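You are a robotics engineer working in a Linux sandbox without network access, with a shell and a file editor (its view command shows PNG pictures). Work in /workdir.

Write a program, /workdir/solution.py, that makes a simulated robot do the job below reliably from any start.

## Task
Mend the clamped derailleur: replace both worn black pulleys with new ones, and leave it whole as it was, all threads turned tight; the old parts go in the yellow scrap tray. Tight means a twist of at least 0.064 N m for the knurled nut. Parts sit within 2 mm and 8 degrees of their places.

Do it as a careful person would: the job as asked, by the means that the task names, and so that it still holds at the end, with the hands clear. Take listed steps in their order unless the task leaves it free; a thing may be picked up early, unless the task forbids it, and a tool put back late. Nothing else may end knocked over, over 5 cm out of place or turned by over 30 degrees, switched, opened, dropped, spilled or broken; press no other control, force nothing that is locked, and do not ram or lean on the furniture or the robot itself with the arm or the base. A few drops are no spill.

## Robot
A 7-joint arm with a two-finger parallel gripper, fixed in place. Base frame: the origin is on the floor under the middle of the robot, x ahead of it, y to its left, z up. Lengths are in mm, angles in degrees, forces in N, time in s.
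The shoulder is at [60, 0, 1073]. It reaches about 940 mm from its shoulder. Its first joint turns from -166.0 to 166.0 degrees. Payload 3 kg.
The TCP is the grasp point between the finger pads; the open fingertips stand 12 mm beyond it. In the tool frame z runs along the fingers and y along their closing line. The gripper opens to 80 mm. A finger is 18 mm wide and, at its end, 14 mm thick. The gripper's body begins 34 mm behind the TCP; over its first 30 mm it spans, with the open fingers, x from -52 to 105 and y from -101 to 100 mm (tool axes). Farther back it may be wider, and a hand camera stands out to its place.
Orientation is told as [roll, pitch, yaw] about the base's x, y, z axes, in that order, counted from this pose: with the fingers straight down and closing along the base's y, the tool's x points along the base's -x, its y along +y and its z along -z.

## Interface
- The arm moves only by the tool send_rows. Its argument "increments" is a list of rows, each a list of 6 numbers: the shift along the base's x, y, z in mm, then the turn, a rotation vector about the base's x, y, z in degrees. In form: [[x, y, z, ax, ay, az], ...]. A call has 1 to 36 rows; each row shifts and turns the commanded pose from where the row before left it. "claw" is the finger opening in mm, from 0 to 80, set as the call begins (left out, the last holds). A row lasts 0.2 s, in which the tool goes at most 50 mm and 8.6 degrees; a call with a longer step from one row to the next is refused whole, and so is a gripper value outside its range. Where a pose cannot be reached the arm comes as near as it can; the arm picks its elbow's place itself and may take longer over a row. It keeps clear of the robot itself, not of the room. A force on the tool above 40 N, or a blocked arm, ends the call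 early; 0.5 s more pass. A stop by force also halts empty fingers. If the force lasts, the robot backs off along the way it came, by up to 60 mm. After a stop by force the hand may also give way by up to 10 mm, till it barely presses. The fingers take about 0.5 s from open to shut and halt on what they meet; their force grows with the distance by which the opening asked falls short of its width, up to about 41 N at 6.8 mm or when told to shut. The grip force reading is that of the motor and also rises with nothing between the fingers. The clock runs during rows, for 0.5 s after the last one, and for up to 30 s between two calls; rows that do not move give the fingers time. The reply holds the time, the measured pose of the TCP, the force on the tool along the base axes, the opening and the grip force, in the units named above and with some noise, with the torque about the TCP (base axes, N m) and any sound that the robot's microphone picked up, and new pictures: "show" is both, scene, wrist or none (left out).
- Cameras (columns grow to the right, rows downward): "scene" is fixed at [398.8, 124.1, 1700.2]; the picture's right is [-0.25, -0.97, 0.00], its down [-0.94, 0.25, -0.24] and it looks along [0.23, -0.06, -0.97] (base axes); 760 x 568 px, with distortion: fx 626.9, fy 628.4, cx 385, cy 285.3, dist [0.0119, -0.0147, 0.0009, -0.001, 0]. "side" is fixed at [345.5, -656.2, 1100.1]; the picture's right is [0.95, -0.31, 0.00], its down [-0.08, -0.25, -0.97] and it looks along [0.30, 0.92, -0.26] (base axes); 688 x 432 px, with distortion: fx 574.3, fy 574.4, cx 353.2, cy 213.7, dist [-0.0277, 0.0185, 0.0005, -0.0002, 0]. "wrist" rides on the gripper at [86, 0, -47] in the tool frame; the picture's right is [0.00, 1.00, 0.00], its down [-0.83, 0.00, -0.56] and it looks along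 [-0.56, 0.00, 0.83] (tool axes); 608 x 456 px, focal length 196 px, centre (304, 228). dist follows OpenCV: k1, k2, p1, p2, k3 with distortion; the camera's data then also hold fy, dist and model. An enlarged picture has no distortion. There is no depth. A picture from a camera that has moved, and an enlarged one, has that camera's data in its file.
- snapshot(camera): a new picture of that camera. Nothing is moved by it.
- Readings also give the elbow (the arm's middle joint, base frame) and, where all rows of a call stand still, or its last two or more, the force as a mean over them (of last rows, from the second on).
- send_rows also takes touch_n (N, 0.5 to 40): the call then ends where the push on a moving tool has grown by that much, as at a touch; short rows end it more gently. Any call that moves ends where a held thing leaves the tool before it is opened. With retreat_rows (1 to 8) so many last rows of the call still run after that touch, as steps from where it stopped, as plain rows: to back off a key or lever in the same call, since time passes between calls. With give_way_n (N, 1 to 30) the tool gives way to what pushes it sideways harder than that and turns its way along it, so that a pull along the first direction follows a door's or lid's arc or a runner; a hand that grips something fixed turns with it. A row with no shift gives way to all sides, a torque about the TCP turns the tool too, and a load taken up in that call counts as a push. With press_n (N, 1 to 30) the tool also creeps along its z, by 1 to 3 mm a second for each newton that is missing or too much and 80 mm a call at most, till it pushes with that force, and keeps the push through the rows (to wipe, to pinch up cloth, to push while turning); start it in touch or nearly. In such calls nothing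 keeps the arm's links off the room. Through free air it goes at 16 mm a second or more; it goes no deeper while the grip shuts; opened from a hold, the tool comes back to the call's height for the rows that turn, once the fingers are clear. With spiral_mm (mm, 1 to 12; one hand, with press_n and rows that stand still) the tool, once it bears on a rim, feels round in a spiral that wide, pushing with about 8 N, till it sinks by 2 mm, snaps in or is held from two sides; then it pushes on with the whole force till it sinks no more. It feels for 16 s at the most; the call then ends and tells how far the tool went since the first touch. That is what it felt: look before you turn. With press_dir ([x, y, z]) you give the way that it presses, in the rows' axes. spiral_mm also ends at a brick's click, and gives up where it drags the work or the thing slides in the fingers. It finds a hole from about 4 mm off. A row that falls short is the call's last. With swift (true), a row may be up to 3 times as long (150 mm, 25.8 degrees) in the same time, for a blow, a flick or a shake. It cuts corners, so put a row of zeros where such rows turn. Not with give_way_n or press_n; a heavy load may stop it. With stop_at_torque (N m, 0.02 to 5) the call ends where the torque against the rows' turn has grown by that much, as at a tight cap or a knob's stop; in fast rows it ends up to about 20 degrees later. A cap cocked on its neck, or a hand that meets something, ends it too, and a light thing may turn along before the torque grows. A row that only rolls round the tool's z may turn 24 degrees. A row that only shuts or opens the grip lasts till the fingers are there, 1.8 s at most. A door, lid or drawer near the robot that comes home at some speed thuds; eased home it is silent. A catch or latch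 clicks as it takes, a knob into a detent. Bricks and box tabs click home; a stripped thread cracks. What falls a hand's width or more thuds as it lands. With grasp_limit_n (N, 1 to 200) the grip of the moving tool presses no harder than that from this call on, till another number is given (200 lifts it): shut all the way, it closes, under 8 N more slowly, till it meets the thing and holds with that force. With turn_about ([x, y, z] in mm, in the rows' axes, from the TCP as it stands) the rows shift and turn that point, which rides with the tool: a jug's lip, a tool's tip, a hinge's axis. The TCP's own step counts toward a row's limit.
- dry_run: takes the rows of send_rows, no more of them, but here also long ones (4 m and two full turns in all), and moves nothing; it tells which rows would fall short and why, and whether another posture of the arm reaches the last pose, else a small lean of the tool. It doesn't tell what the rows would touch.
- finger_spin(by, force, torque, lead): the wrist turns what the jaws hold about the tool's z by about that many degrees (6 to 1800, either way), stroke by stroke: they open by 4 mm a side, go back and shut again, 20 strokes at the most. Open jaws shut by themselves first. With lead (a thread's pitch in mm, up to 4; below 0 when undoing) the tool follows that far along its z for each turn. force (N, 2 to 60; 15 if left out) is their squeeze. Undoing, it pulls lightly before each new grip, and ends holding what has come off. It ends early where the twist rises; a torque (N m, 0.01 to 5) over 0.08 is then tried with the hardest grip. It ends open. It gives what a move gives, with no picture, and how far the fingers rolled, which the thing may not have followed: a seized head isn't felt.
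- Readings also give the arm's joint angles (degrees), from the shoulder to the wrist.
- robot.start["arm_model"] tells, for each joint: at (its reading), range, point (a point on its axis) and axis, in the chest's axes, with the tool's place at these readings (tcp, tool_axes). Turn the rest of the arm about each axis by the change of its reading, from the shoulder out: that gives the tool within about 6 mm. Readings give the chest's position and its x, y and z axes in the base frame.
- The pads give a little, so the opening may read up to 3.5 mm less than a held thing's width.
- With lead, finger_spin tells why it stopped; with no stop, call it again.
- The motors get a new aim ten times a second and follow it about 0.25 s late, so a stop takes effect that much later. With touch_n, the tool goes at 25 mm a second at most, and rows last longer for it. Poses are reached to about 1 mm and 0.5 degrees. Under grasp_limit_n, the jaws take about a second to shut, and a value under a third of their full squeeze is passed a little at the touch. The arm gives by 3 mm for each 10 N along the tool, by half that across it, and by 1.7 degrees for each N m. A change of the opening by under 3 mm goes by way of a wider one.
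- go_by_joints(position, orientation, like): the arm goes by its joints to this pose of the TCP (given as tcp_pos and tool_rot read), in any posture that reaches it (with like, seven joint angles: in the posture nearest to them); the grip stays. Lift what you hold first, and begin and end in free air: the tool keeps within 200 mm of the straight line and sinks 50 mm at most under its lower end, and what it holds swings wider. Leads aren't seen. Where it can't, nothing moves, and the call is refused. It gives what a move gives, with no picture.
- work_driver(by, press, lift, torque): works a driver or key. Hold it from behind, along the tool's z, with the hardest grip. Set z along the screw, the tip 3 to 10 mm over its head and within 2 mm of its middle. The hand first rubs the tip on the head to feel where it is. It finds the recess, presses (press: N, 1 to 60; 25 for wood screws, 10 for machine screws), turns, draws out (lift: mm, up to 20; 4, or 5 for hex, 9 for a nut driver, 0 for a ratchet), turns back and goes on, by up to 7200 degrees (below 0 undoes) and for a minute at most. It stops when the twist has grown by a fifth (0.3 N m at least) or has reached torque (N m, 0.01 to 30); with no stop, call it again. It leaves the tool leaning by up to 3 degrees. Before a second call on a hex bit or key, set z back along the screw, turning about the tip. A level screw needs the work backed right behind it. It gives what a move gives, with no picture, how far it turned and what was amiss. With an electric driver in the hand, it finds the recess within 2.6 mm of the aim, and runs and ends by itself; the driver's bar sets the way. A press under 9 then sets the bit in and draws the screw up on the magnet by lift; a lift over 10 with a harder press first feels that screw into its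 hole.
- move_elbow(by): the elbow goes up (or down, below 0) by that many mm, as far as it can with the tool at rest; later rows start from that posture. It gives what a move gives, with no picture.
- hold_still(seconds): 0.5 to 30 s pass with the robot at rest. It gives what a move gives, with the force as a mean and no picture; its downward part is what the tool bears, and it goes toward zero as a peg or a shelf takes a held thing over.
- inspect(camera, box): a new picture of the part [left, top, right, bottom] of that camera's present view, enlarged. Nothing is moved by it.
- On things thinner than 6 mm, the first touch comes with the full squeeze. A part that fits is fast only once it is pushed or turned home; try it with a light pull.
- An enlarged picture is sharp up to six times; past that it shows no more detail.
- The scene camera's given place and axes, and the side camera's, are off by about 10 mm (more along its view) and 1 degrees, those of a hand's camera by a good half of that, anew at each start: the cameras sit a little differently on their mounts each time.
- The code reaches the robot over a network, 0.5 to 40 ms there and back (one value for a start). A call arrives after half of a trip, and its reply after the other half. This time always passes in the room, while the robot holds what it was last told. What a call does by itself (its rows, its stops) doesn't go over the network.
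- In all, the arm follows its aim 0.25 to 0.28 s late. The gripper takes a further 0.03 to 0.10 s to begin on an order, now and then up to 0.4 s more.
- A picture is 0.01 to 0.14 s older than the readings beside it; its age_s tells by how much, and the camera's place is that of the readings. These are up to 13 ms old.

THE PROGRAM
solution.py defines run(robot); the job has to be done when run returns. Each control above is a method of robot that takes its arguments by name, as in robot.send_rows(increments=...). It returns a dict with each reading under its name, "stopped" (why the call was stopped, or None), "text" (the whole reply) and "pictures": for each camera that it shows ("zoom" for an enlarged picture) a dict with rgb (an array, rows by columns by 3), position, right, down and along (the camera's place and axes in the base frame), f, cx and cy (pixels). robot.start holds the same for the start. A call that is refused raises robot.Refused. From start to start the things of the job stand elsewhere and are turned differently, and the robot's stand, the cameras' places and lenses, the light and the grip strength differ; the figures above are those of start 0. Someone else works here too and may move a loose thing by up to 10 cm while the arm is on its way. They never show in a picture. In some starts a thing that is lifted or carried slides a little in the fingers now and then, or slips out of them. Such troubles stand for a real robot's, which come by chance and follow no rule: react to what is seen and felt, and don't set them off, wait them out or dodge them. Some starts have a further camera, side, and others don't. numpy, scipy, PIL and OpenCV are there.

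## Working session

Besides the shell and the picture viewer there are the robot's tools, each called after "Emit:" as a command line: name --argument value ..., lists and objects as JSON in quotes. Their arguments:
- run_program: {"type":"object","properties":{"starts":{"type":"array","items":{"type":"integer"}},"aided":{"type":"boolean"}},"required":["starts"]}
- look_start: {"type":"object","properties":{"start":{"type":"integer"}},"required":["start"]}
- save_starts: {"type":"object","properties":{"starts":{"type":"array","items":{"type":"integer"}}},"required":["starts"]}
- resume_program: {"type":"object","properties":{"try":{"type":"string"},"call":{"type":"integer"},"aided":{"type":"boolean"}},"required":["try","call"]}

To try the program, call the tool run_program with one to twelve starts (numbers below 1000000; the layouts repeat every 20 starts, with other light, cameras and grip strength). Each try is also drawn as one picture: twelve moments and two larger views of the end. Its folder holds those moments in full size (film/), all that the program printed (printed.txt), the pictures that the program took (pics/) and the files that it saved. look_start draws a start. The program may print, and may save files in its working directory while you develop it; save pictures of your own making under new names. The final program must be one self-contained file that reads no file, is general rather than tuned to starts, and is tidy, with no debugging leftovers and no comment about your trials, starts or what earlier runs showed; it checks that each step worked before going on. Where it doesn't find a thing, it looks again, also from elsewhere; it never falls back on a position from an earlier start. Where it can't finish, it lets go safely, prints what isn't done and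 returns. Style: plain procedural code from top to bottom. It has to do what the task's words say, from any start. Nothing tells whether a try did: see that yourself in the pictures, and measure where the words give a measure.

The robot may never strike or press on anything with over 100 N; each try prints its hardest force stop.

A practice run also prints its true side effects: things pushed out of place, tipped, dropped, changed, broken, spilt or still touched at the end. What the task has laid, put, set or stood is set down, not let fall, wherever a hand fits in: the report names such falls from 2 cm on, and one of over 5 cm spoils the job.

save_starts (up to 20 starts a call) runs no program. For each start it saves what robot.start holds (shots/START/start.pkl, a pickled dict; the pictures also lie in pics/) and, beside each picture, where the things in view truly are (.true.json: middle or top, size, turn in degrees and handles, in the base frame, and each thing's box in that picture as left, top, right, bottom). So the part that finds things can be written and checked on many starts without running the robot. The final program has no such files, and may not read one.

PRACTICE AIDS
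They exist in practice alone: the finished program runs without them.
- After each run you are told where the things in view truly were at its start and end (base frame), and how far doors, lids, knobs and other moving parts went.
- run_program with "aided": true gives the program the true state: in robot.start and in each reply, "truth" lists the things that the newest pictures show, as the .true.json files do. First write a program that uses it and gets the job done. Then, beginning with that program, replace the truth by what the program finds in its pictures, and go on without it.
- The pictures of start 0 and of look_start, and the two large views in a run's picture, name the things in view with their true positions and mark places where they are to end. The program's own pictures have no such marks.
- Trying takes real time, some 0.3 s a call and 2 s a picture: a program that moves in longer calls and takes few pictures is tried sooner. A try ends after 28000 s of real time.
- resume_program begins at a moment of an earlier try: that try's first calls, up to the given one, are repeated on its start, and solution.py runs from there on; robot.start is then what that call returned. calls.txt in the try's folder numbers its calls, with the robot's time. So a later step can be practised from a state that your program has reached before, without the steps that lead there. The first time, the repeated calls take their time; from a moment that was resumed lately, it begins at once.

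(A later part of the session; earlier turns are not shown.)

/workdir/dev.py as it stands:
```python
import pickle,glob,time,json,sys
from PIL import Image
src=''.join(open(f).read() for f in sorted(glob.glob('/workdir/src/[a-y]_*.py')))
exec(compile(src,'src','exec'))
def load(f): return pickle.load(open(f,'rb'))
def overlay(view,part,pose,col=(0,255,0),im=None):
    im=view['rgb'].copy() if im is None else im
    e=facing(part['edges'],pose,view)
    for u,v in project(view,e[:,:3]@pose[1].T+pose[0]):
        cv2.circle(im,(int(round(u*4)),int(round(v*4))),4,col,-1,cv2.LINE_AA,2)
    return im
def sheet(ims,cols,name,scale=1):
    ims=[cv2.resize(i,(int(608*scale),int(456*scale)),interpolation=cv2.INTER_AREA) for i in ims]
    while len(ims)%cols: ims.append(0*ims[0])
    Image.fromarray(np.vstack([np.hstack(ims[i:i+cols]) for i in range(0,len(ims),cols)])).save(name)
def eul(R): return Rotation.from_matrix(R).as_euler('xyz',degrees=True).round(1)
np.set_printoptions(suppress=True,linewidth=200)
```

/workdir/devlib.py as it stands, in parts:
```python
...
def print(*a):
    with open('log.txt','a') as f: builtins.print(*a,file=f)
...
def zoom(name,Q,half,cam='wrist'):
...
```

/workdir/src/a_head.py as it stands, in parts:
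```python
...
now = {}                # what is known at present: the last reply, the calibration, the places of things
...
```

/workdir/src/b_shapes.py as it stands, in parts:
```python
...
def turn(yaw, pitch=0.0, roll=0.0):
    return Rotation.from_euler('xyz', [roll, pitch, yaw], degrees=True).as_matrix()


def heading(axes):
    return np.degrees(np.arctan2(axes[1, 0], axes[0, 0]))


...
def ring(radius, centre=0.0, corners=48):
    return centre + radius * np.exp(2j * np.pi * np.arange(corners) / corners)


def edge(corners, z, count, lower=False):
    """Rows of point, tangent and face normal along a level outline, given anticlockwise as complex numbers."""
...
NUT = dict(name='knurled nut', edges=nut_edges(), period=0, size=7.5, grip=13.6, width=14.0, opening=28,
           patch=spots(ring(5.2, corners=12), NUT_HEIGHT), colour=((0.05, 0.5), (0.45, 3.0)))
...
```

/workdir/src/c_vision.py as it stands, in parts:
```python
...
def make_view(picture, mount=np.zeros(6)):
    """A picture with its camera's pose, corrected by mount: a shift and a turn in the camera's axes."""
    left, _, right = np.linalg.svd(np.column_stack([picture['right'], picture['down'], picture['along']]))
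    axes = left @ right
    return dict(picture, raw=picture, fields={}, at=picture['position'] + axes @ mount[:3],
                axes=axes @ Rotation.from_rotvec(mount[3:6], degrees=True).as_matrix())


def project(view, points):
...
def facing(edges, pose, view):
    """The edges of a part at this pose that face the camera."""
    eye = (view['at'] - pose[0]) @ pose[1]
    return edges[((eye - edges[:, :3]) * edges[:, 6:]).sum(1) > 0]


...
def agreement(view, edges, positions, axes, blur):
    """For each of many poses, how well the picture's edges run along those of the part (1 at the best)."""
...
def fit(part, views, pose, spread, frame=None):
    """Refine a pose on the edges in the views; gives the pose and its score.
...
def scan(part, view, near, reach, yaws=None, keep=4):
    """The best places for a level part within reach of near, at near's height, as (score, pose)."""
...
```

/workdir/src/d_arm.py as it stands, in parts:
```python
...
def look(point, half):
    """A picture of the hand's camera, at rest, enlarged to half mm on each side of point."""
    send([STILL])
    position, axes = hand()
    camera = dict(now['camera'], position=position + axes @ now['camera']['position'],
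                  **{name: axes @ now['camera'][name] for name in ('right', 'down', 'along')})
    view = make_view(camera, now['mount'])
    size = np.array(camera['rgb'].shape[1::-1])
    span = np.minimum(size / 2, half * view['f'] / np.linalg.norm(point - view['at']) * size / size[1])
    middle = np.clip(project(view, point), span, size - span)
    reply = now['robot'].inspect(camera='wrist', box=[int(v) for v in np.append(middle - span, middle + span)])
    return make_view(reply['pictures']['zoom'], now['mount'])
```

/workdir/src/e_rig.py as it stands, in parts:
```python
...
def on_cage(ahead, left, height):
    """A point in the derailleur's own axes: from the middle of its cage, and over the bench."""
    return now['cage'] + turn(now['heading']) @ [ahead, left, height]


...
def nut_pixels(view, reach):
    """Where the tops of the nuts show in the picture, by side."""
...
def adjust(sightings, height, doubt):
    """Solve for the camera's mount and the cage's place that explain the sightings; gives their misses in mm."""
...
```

```bash
cd /workdir; for s in 1 3 9 12 15 18; do echo == $s; grep -E "adjust|feel_nut_top [0-9]|cpu" runs/011_start$s/log.txt | grep -v "^#" | tail -4 | cut -c1-150; done; grep -E "feel_nut|^#(6[0-9]|7)" runs/011_start1/log.txt | cut -c1-170 | head -30
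```

```text
== 1
    adjust [-0.38, -2.02, -0.71, -0.1, 0.24, 0.44] [617.49, 194.86, 739.99] 0.1 miss 0.13 0.3 18
    feel_nut_top 803.5
    adjust [-0.29, -1.7, -1.06, -0.08, 0.2, 0.44] [617.49, 194.86, 740.47] 0.07 miss 0.15 0.29 18
cpu 11.62
== 3
    adjust [-0.47, 3.22, 3.99, 0.5, -0.24, -0.09] [668.31, 194.92, 740.33] -0.14 miss 0.16 0.34 18
    feel_nut_top 803.3
    adjust [-0.47, 3.21, 4.01, 0.5, -0.24, -0.09] [668.31, 194.92, 740.3] -0.13 miss 0.16 0.34 18
cpu 11.19
== 9
    adjust [-4.64, 7.18, 5.24, -0.03, -0.23, 0.46] [370.03, 645.84, 739.77] 45.09 miss 0.15 0.45 18
    feel_nut_top 803.3
    adjust [-4.57, 7.47, 4.88, -0.03, -0.26, 0.47] [370.03, 645.85, 740.26] 45.07 miss 0.14 0.46 18
cpu 11.73
== 12
    adjust [2.11, 7.84, -9.6, -0.01, 0.18, 0.3] [617.65, 394.66, 739.99] -0.01 miss 0.1 0.45 18
    feel_nut_top 803.4
    adjust [2.17, 8.05, -9.88, -0.0, 0.15, 0.32] [617.66, 394.67, 740.37] -0.03 miss 0.12 0.44 18
cpu 11.3
== 15
    adjust [1.82, -0.51, 0.87, 0.43, -0.22, 0.6] [539.43, -335.22, 739.5] -44.79 miss 0.17 0.43 18
    feel_nut_top 803.4
    adjust [2.01, 0.16, 0.28, 0.5, -0.3, 0.63] [539.44, -335.23, 740.35] -44.87 miss 0.19 0.48 18
cpu 11.58
== 18
    adjust [2.34, -0.71, -8.88, -0.03, 0.06, 0.09] [717.77, 294.96, 740.39] -0.14 miss 0.14 0.32 18
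    feel_nut_top 803.4
    adjust [2.34, -0.71, -8.89, -0.03, 0.06, 0.09] [717.77, 294.96, 740.4] -0.14 miss 0.14 0.32 18
cpu 11.59
#7 calibrate/look PIC
#32 calibrate/feel_nut_top/move 39.8 617.2 158.6 842.7 r 0.0 -0.1 89.9 F 0.2 -0.2 -0.6 Mz -0.02 w 0.0 g 37.4
#33 calibrate/feel_nut_top/move 41.1 617.1 159.2 822.4 r 0.1 0.0 90.4 F -0.2 0.0 -0.6 Mz -0.02 w 0.0 g 36.8
#34 calibrate/feel_nut_top/move 42.8 618.0 158.5 815.7 r 0.0 0.0 90.1 F -0.3 0.0 -0.4 Mz 0.0 w 0.0 g 37.2 stopped in row 6: touch
#35 calibrate/feel_nut_top 43.9 618.1 158.6 815.7 r 0.0 0.0 90.1 F -1.24 -0.37 4.02 Mz -0.01 w 0.0 g 37.2
#36 feel_nut_top/rise/move 44.6 617.0 158.7 843.2 r 0.0 -0.1 90.1 F -0.8 0.0 0.2 Mz 0.02 w 0.0 g 36.8
    feel_nut_top 803.5
#60 look 66.9 618.0 230.9 806.8 r -0.1 -0.1 90.0 F 1.82 -0.07 0.26 Mz 0.01 w 14.1 g 47.7
#61 look PIC
#62  67.9 617.1 230.3 806.8 r -0.1 -0.1 90.0 F 0.26 0.07 0.23 Mz -0.01 w 20.7 g 0.2
#63 rise/move 68.8 617.1 230.5 841.2 r 0.2 0.1 89.9 F 0.7 1.1 -0.2 Mz -0.03 w 20.7 g 0.1
#64 move 70.5 617.8 231.1 842.2 r 0.2 0.0 135.4 F 0.8 -0.3 0.2 Mz -0.02 w 20.7 g 0.1
#65 look 71.2 617.8 231.0 842.5 r 0.2 -0.1 135.1 F 0.12 0.17 0.16 Mz 0.0 w 20.7 g 0.0
#66 look PIC
#67 move 73.3 617.4 230.6 807.1 r -0.2 0.1 135.1 F 0.3 -0.9 -0.1 Mz 0.04 w 20.7 g 0.1
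#68  74.2 617.8 231.5 807.4 r -0.3 0.1 135.1 F 1.62 1.18 0.18 Mz 0.0 w 14.0 g 47.7
#69 look 74.9 617.8 231.5 807.4 r -0.3 0.1 135.1 F 2.08 1.68 0.19 Mz -0.03 w 14.0 g 47.7
#70 look PIC
#71  75.9 617.3 231.2 807.2 r -0.3 0.1 135.1 F 0.41 0.4 -0.08 Mz 0.02 w 20.8 g 0.1
#72 rise/move 76.8 617.3 231.2 841.3 r 0.2 0.0 135.1 F 0.6 -0.2 -0.5 Mz -0.03 w 20.8 g 0.1
```

```bash
cd /workdir && cat >> dev.py <<'EOF'
def loadv(f):
    D=load(f); D['pic']['rgb']=cv2.imdecode(D['pic']['rgb'],cv2.IMREAD_UNCHANGED); return D
EOF
cat > t11.py <<'EOF'
from dev import *
import re
for s in (1,3,9,12,15,18):
    d=f'runs/011_start{s}'; Ds=[loadv(f) for f in sorted(glob.glob(d+'/v*.pkl'))]
    fin=Ds[-1]['now']; now.update(fin)
    g=[D for D in Ds if D['r']['grip_width']<16 and D['r']['grip_width']>10]
    A=[];b=[]
    for D in g:
        y=turn(D['r']['tool_rot'][2])[:2,1]; A.append(y); b.append(y@D['r']['tcp_pos'][:2])
    felt,res=np.linalg.lstsq(np.array(A),np.array(b),rcond=None)[:2]
    cal=[D for D in Ds if 'calibrate' in D['who']]
    S=[x for D in cal for x in nut_pixels(make_view(D['pic'],now['mount']),2)]
    pickle.dump((S,fin,felt),open(d+'/sight.pkl','wb'))
    def misses(x,ext):
        rows=[]
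        for picture,side,pixel in S:
            view,top=make_view(picture,x[:6]),x[6:9]+turn(x[9])@[0,side*(1+x[11]*ext[1]),0]
            view['f']=view['f']*(1+x[10]*ext[0])
            rows.append((project(view,top)-pixel)*np.linalg.norm(top-view['at'])/view['f'])
        return np.concatenate(rows+[x[:3]*.02,x[3:6]*.15,[(x[8]-803)*1.5],x[10:]*.1])
    print(s,'felt',felt.round(2),np.sqrt(res).round(2))
    for ext in ((0,0),(1,0),(0,1),(1,1)):
        r=least_squares(misses,np.r_[now['mount'],on_cage(0,0,63),now['heading'],0,0],args=(ext,),loss='soft_l1',f_scale=.15)
        x=r.x; st=x[6:9]+turn(x[9])@[0,36,0]
        print('   ',ext,'err',(st[:2]-felt).round(2),x[:6].round(2),x[10:].round(4),'rms',r.fun[:-9].std().round(3))
        if ext==(0,0) and s in (1,15): print(r.fun[:-9].reshape(-1,4).round(2).T)
EOF
python3 t11.py
```

```text
1 felt [617.95 231.4 ] [0.07]
    (0, 0) err [-0.52 -0.54] [-0.37 -2.02 -0.72 -0.1   0.23  0.44] [0. 0.] rms 0.114
[[ 0.24 -0.16 -0.06  0.02 -0.14 -0.04 -0.2  -0.04 -0.  ]
 [ 0.03  0.03  0.04 -0.   -0.16 -0.05  0.12  0.15 -0.18]
 [ 0.17 -0.08  0.06  0.29 -0.08  0.09  0.02  0.    0.05]
 [-0.09  0.1   0.07 -0.02 -0.09 -0.11 -0.08  0.12  0.12]]
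    (1, 0) err [-0.52 -0.54] [-0.39 -2.01 -0.38 -0.1   0.24  0.45] [-0.0025  0.    ] rms 0.113
    (0, 1) err [-0.53 -0.53] [-0.38 -2.13 -0.85 -0.14  0.24  0.44] [0.     0.0017] rms 0.113
    (1, 1) err [-0.53 -0.53] [-0.39 -2.12 -0.71 -0.13  0.24  0.44] [-0.0009  0.0016] rms 0.113
3 felt [667.85 231.1 ] [0.07]
    (0, 0) err [ 0.54 -0.19] [-0.52  3.06  4.2   0.5  -0.22 -0.09] [0. 0.] rms 0.147
    (1, 0) err [ 0.48 -0.19] [-0.69  3.07  5.45  0.51 -0.15 -0.12] [-0.0093  0.    ] rms 0.143
    (0, 1) err [ 0.51 -0.18] [-0.6   2.86  3.92  0.43 -0.18 -0.09] [0.     0.0035] rms 0.144
    (1, 1) err [ 0.47 -0.18] [-0.72  2.92  4.98  0.46 -0.13 -0.12] [-0.0074  0.0027] rms 0.141
9 felt [344.25 671.05] [0.1]
    (0, 0) err [0.29 0.22] [-4.62  7.31  5.08 -0.03 -0.24  0.46] [0. 0.] rms 0.14
    (1, 0) err [0.28 0.21] [-4.65  7.31  5.58 -0.03 -0.22  0.46] [-0.0038  0.    ] rms 0.14
    (0, 1) err [0.26 0.19] [-4.68  7.17  4.79 -0.07 -0.21  0.44] [0.     0.0033] rms 0.135
    (1, 1) err [0.26 0.19] [-4.69  7.17  5.04 -0.07 -0.21  0.44] [-0.0017  0.0032] rms 0.135
12 felt [617.82 431.15] [0.03]
    (0, 0) err [-0.16 -0.49] [ 2.15  7.84 -9.6  -0.01  0.16  0.31] [0. 0.] rms 0.133
    (1, 0) err [-0.14 -0.5 ] [  2.2    7.86 -10.11   0.     0.14   0.32] [0.0035 0.    ] rms 0.131
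    (0, 1) err [-0.16 -0.49] [ 2.15  7.84 -9.6  -0.01  0.16  0.31] [ 0. -0.] rms 0.133
    (1, 1) err [-0.15 -0.5 ] [  2.2    7.83 -10.2   -0.01   0.14   0.32] [0.0039 0.0005] rms 0.13
15 felt [ 564.97 -309.08] [0.05]
    (0, 0) err [-0.19 -0.63] [ 1.93 -0.09  0.57  0.49 -0.27  0.58] [0. 0.] rms 0.158
[[ 0.   -0.03 -0.15 -0.01 -0.07  0.15 -0.07 -0.03 -0.42]
 [-0.06 -0.13  0.25  0.29 -0.1  -0.05 -0.13 -0.06  0.22]
 [ 0.06  0.11 -0.03  0.06  0.18  0.13  0.15 -0.06 -0.22]
 [-0.16 -0.11  0.2   0.21  0.03 -0.09 -0.21  0.07  0.31]]
    (1, 0) err [-0.21 -0.58] [ 1.74 -0.06  2.37  0.5  -0.19  0.56] [-0.013  0.   ] rms 0.149
    (0, 1) err [-0.18 -0.58] [ 1.91 -0.33  0.16  0.41 -0.25  0.59] [0.     0.0047] rms 0.148
    (1, 1) err [-0.19 -0.56] [ 1.77 -0.27  1.7   0.43 -0.2   0.58] [-0.0106  0.0041] rms 0.142
18 felt [717.83 331.25] [0.1]
    (0, 0) err [ 0.02 -0.29] [ 2.3  -0.97 -8.64 -0.05  0.07  0.08] [0. 0.] rms 0.126
    (1, 0) err [ 0.01 -0.29] [ 2.28 -0.96 -8.44 -0.05  0.08  0.07] [-0.0014  0.    ] rms 0.127
    (0, 1) err [-0.   -0.28] [ 2.28 -1.14 -8.88 -0.1   0.08  0.06] [-0.      0.0027] rms 0.124
    (1, 1) err [-0.   -0.28] [ 2.29 -1.15 -9.04 -0.11  0.08  0.06] [0.0011 0.0028] rms 0.124
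```

```bash
cd /workdir && cat > t12.py <<'EOF'
from dev import *
for s in (1,3,9,12,15,18):
    d=f'runs/011_start{s}'; Ds=[loadv(f) for f in sorted(glob.glob(d+'/v*.pkl'))][1:]
    E=[];A=[]
    for D in Ds:
        r=D['r']; R=turn(*r['tool_rot'][::-1]); v=make_view(D['pic'])
        off=v['at']-r['tcp_pos']
        nom=turn(0,-34.1)@np.column_stack([[0,1,0],[1,0,0],[0,0,-1]])
        E.append(off-R@[-86,0,47]); A.append(Rotation.from_matrix(v['axes']@(R@nom).T).as_rotvec(degrees=True))
    print(s,'pos',np.mean(E,0).round(2),np.std(E,0).round(2),'rot',np.mean(A,0).round(2),np.std(A,0).round(2),Ds[3]['pic']['f'],Ds[3]['pic'].get('age_s'))
    if s==1: print(np.c_[E,A].round(2))
EOF
python3 t12.py
```

```text
1 pos [-0.32 -0.22  0.29] [0.2  0.23 0.17] rot [ 0.04 -0.05  0.05] [0.07 0.08 0.03] 632.4 0.091
[[-0.32 -0.45  0.25  0.01 -0.15  0.09]
 [-0.02 -0.5   0.05  0.01 -0.14  0.09]
 [-0.27 -0.1   0.3   0.01 -0.14  0.06]
 [-0.31 -0.49  0.4  -0.08 -0.04  0.02]
 [-0.32 -0.59  0.15 -0.16 -0.06  0.08]
 [-0.3   0.09  0.36  0.02 -0.13  0.01]
 [-0.18 -0.24  0.4   0.09 -0.05  0.04]
 [-0.35 -0.44  0.2   0.01  0.05  0.03]
 [-0.6  -0.3   0.3   0.13  0.08  0.1 ]
 [-0.38 -0.2   0.5   0.08  0.04  0.1 ]
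 [ 0.12 -0.31  0.35  0.03 -0.17  0.04]
 [-0.3   0.13  0.35  0.07 -0.04  0.02]
 [-0.1  -0.17  0.75  0.05 -0.06  0.01]
 [-0.65  0.23  0.1   0.11 -0.05  0.03]
 [-0.32 -0.22  0.15  0.17 -0.06  0.06]
 [-0.59  0.05  0.15  0.06  0.01  0.08]
 [-0.59 -0.28  0.15  0.07  0.1   0.09]]
3 pos [ 0.44 -0.13  0.27] [0.23 0.17 0.2 ] rot [ 0.02 -0.06 -0.03] [0.08 0.09 0.02] 646.2 0.043
9 pos [0.34 0.49 0.12] [0.14 0.15 0.18] rot [ 0.02  0.07 -0.  ] [0.07 0.08 0.02] 653.3 0.02
12 pos [-0.14 -0.53  0.02] [0.22 0.2  0.15] rot [0.01 0.   0.05] [0.08 0.09 0.03] 646.2 0.101
15 pos [ 0.   -0.54  0.21] [0.18 0.2  0.22] rot [-0.09 -0.11 -0.  ] [0.11 0.06 0.03] 635.8 0.04
18 pos [-0.   -0.37  0.32] [0.26 0.17 0.17] rot [ 0.1  -0.05 -0.02] [0.07 0.08 0.02] 646.2 0.116
```

```bash
cd /workdir && cat > t13.py <<'EOF'
from dev import *
for s in (1,3,9,12,15,18):
    d=f'runs/011_start{s}'; Ds=[loadv(f) for f in sorted(glob.glob(d+'/v*.pkl'))]
    S,fin,felt=load(d+'/sight.pkl'); now.update(fin)
    cal=[D for D in Ds if 'calibrate' in D['who']]
    nom=turn(0,-34.1)@np.column_stack([[0,1,0],[1,0,0],[0,0,-1]])
    out=[]
    for wp,wr in ((0,0),(1,0),(1,1),(.5,.5)):
        S2=[]
        for p,side,px in S:
            D=[D for D in cal if np.allclose(D['pic']['position'],p['position'])][0]; r=D['r']; R=turn(*r['tool_rot'][::-1])
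            ax=R@nom; q=dict(p,position=wp*(r['tcp_pos']+R@[-86,0,47])+(1-wp)*p['position'],**{k:wr*ax[:,i]+(1-wr)*p[k] for i,k in enumerate(('right','down','along'))})
            S2.append((q,side,px))
        m=adjust(S2,803,.1); out.append(((on_cage(0,36,0)[:2]-felt).round(2).tolist(),round(float(np.sqrt((m**2).mean()/2)),3)))
    print(s,out)
EOF
python3 t13.py
```

```text
1 [([-0.52, -0.54], 0.114), ([-0.16, -0.22], 0.11), ([-0.11, -0.2], 0.138), ([-0.31, -0.36], 0.107)]
3 [([0.54, -0.19], 0.148), ([-0.06, 0.04], 0.126), ([-0.11, 0.11], 0.114), ([0.2, -0.05], 0.119)]
9 [([0.29, 0.22], 0.141), ([-0.03, -0.13], 0.089), ([0.07, -0.1], 0.091), ([0.17, 0.05], 0.09)]
12 [([-0.16, -0.49], 0.133), ([-0.24, -0.09], 0.122), ([-0.08, 0.05], 0.11), ([-0.12, -0.23], 0.097)]
15 [([-0.19, -0.63], 0.158), ([-0.13, -0.02], 0.156), ([-0.18, 0.17], 0.127), ([-0.16, -0.23], 0.103)]
18 [([0.02, -0.29], 0.127), ([0.15, 0.14], 0.13), ([0.08, -0.01], 0.125), ([0.04, -0.15], 0.099)]
```

```bash
cd /workdir && python3 - <<'EOF'
s=open('src/d_arm.py').read()
s=s.replace("""    return make_view(reply['pictures']['zoom'], now['mount'])
""","""    zoom = reply['pictures']['zoom']
    return make_view(dict(camera, **{name: zoom[name] for name in ('rgb', 'f', 'cx', 'cy')}), now['mount'])
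""")
open('src/d_arm.py','w').write(s)
EOF
cat > t14.py <<'EOF'
from dev import *
from scipy.optimize import minimize
nom=turn(0,-34.1)@np.column_stack([[0,1,0],[1,0,0],[0,0,-1]])
def repose(D):
    r=D['r']; R=turn(*r['tool_rot'][::-1]); ax=R@nom
    return dict(D['pic'],position=r['tcp_pos']+R@[-86,0,47],right=ax[:,0],down=ax[:,1],along=ax[:,2])
data=[]
for s in (1,3,9,12,15,18):
    d=f'runs/011_start{s}'; Ds=[loadv(f) for f in sorted(glob.glob(d+'/v*.pkl'))]
    S,fin,felt=load(d+'/sight.pkl'); now.update(fin)
    cal=[D for D in Ds if 'calibrate' in D['who']]
    S2=[(repose([D for D in cal if np.allclose(D['pic']['position'],p['position'])][0]),side,px) for p,side,px in S]
    adjust(S2,803,.1); pickle.dump(dict(now),open(d+'/cal.pkl','wb'))
    for D in Ds[-6:]:
        data.append((s,D['r']['grip_width']<16,make_view(repose(D),now['mount']),on_cage(0,36,53),D['r']))
pickle.dump(data,open('nutdata.pkl','wb'))
ims=[overlay(x[2],NUT,(x[3],np.eye(3))) for x in (data[2],data[3],data[9])]
sheet(ims,3,'pics/m8.png',.85)
EOF
python3 t14.py
```

```text
(no output)
```

View /workdir/pics/m8.png

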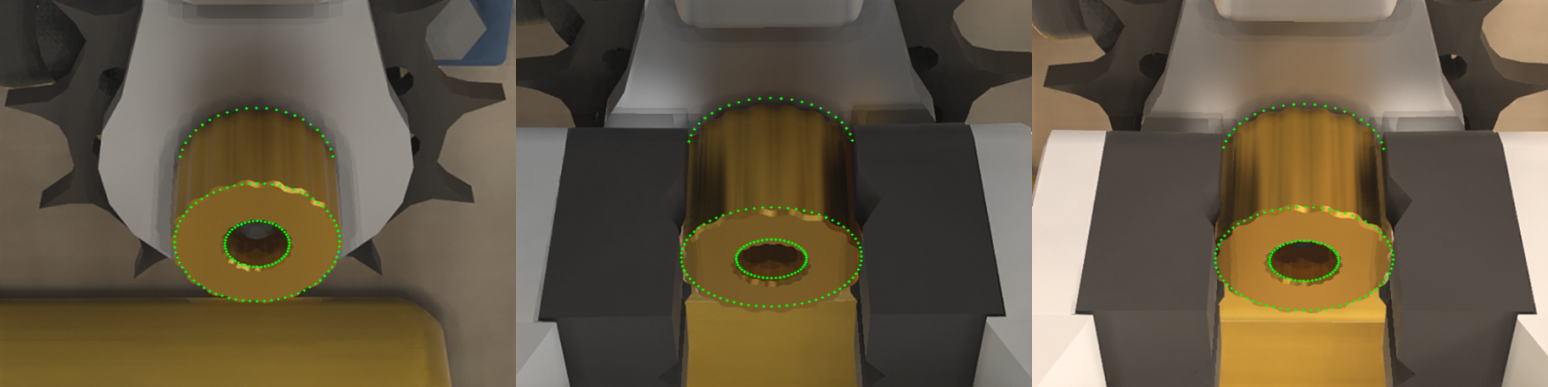

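```bash
cd /workdir && cat > t15.py <<'EOF'
from dev import *
from scipy.optimize import minimize
data=load('nutdata.pkl')
def sc(e,blur=.12,sel=None): return np.mean([agreement(v,facing(e,(p,np.eye(3)),v),p[None],np.eye(3)[None],blur)[0] for s,g,v,p,r in data if sel is None or g==sel])
for nm,x0,lo in (('top',(7.35,10),False),('bore',(2.87,10),False),('bottom',(7.35,0),True)):
  for sel in (True,False):
    r=minimize(lambda x:-sc(edge(ring(x[0]),x[1],70,lo),sel=sel),x0,method='Nelder-Mead',options=dict(initial_simplex=np.array([x0,np.add(x0,[.15,0]),np.add(x0,[0,.2])]),xatol=.01,fatol=1e-3)); print(nm,sel,r.x.round(2),-r.fun.round(2))
EOF
python3 t15.py
```

```text
top True [ 7.44 10.2 ] 0.37
top False [ 7.52 10.15] 0.38
bore True [ 2.87 10.16] 0.58
bore False [ 2.88 10.06] 0.58
bottom True [7.37 0.14] 0.48
bottom False [7.8  0.78] 0.58
```

```bash
cd /workdir && cat > t16.py <<'EOF'
from dev import *
data=load('nutdata.pkl')
def ray(v,p):
    z=p-v['at']; z/=np.linalg.norm(z); x=np.cross(v['axes'][:,1],z); x/=np.linalg.norm(x); return np.column_stack([x,np.cross(z,x),z])
ribs=np.array([[7.5*p.real,7.5*p.imag,z,0,0,1,p.real,p.imag,0] for p in ring(1,corners=20) for z in (2,5,8)])
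rng=np.random.default_rng(1)
for nm,e in (('a',np.vstack([edge(ring(7.5),10.15,70),edge(ring(2.87),10.1,50),edge(ring(7.45),.25,50,True)])),
             ('b',np.vstack([edge(ring(7.5),10.15,70),edge(ring(2.87),10.1,50),edge(ring(7.45),.25,80,True),ribs]))):
  part=dict(NUT,edges=e); E=[]
  for s,g,v,p,r in data:
    if not g: continue
    R=turn(*r['tool_rot'][::-1])
    off=np.array([rng.uniform(-1,1),0,rng.uniform(0,4)])
    c=scan(part,v,p+R@off,10)[0][1]
    pose,sc=fit(part,[v],c,[.5,.5,4,5,5,5],ray(v,p))
    E.append([*((pose[0]-p)@R),*Rotation.from_matrix(R.T@pose[1]@turn(heading(R)-heading(pose[1]))).as_euler('xyz',degrees=True)[:2],sc,off[2]])
  print(nm,np.mean(E,0).round(2),np.std(E,0).round(2))
print(np.round(E,2))
EOF
python3 t16.py
```

```text
a [ 0.15 -0.08 -0.04 -0.32 -0.44  0.56  2.28] [0.79 0.2  0.5  0.79 0.43 0.04 1.23]
b [ 0.3  -0.06 -0.12 -0.21 -0.51  0.53  2.2 ] [0.77 0.24 0.49 0.9  0.54 0.03 1.17]
[[ 0.24  0.39 -0.17  0.48 -0.39  0.49  2.11]
 [ 0.57 -0.07 -0.1   0.03 -0.62  0.49  0.25]
 [-0.16 -0.    0.28  0.88 -0.58  0.58  3.41]
 [ 0.67  0.04 -0.22  0.87 -0.38  0.52  1.04]
 [ 2.26 -0.32 -1.35 -1.56 -1.79  0.53  2.04]
 [ 0.08 -0.15 -0.09 -0.78 -0.32  0.55  3.01]
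 [ 0.05  0.27  0.32  0.51 -0.18  0.52  3.28]
 [-0.27  0.1   0.31  0.6  -0.35  0.49  3.15]
 [-0.67  0.04  0.34  0.11  0.15  0.5   3.21]
 [ 1.58 -0.06 -1.11  0.62 -1.61  0.57  0.33]
 [ 0.7  -0.32 -0.7  -1.19 -0.9   0.49  3.45]
 [-0.89 -0.24  0.47 -2.05  0.51  0.54  1.89]
 [ 0.62 -0.17 -0.14  0.92 -0.99  0.49  0.03]
 [-0.13 -0.51  0.08 -0.83 -0.36  0.49  2.88]
 [-0.69 -0.32  0.29 -0.61 -0.25  0.52  1.13]
 [ 0.65  0.35 -0.22  0.25 -0.51  0.57  2.56]
 [ 0.86 -0.11 -0.39 -0.84 -0.52  0.57  3.85]
 [-0.12  0.03  0.27 -1.14 -0.04  0.58  1.93]]
```

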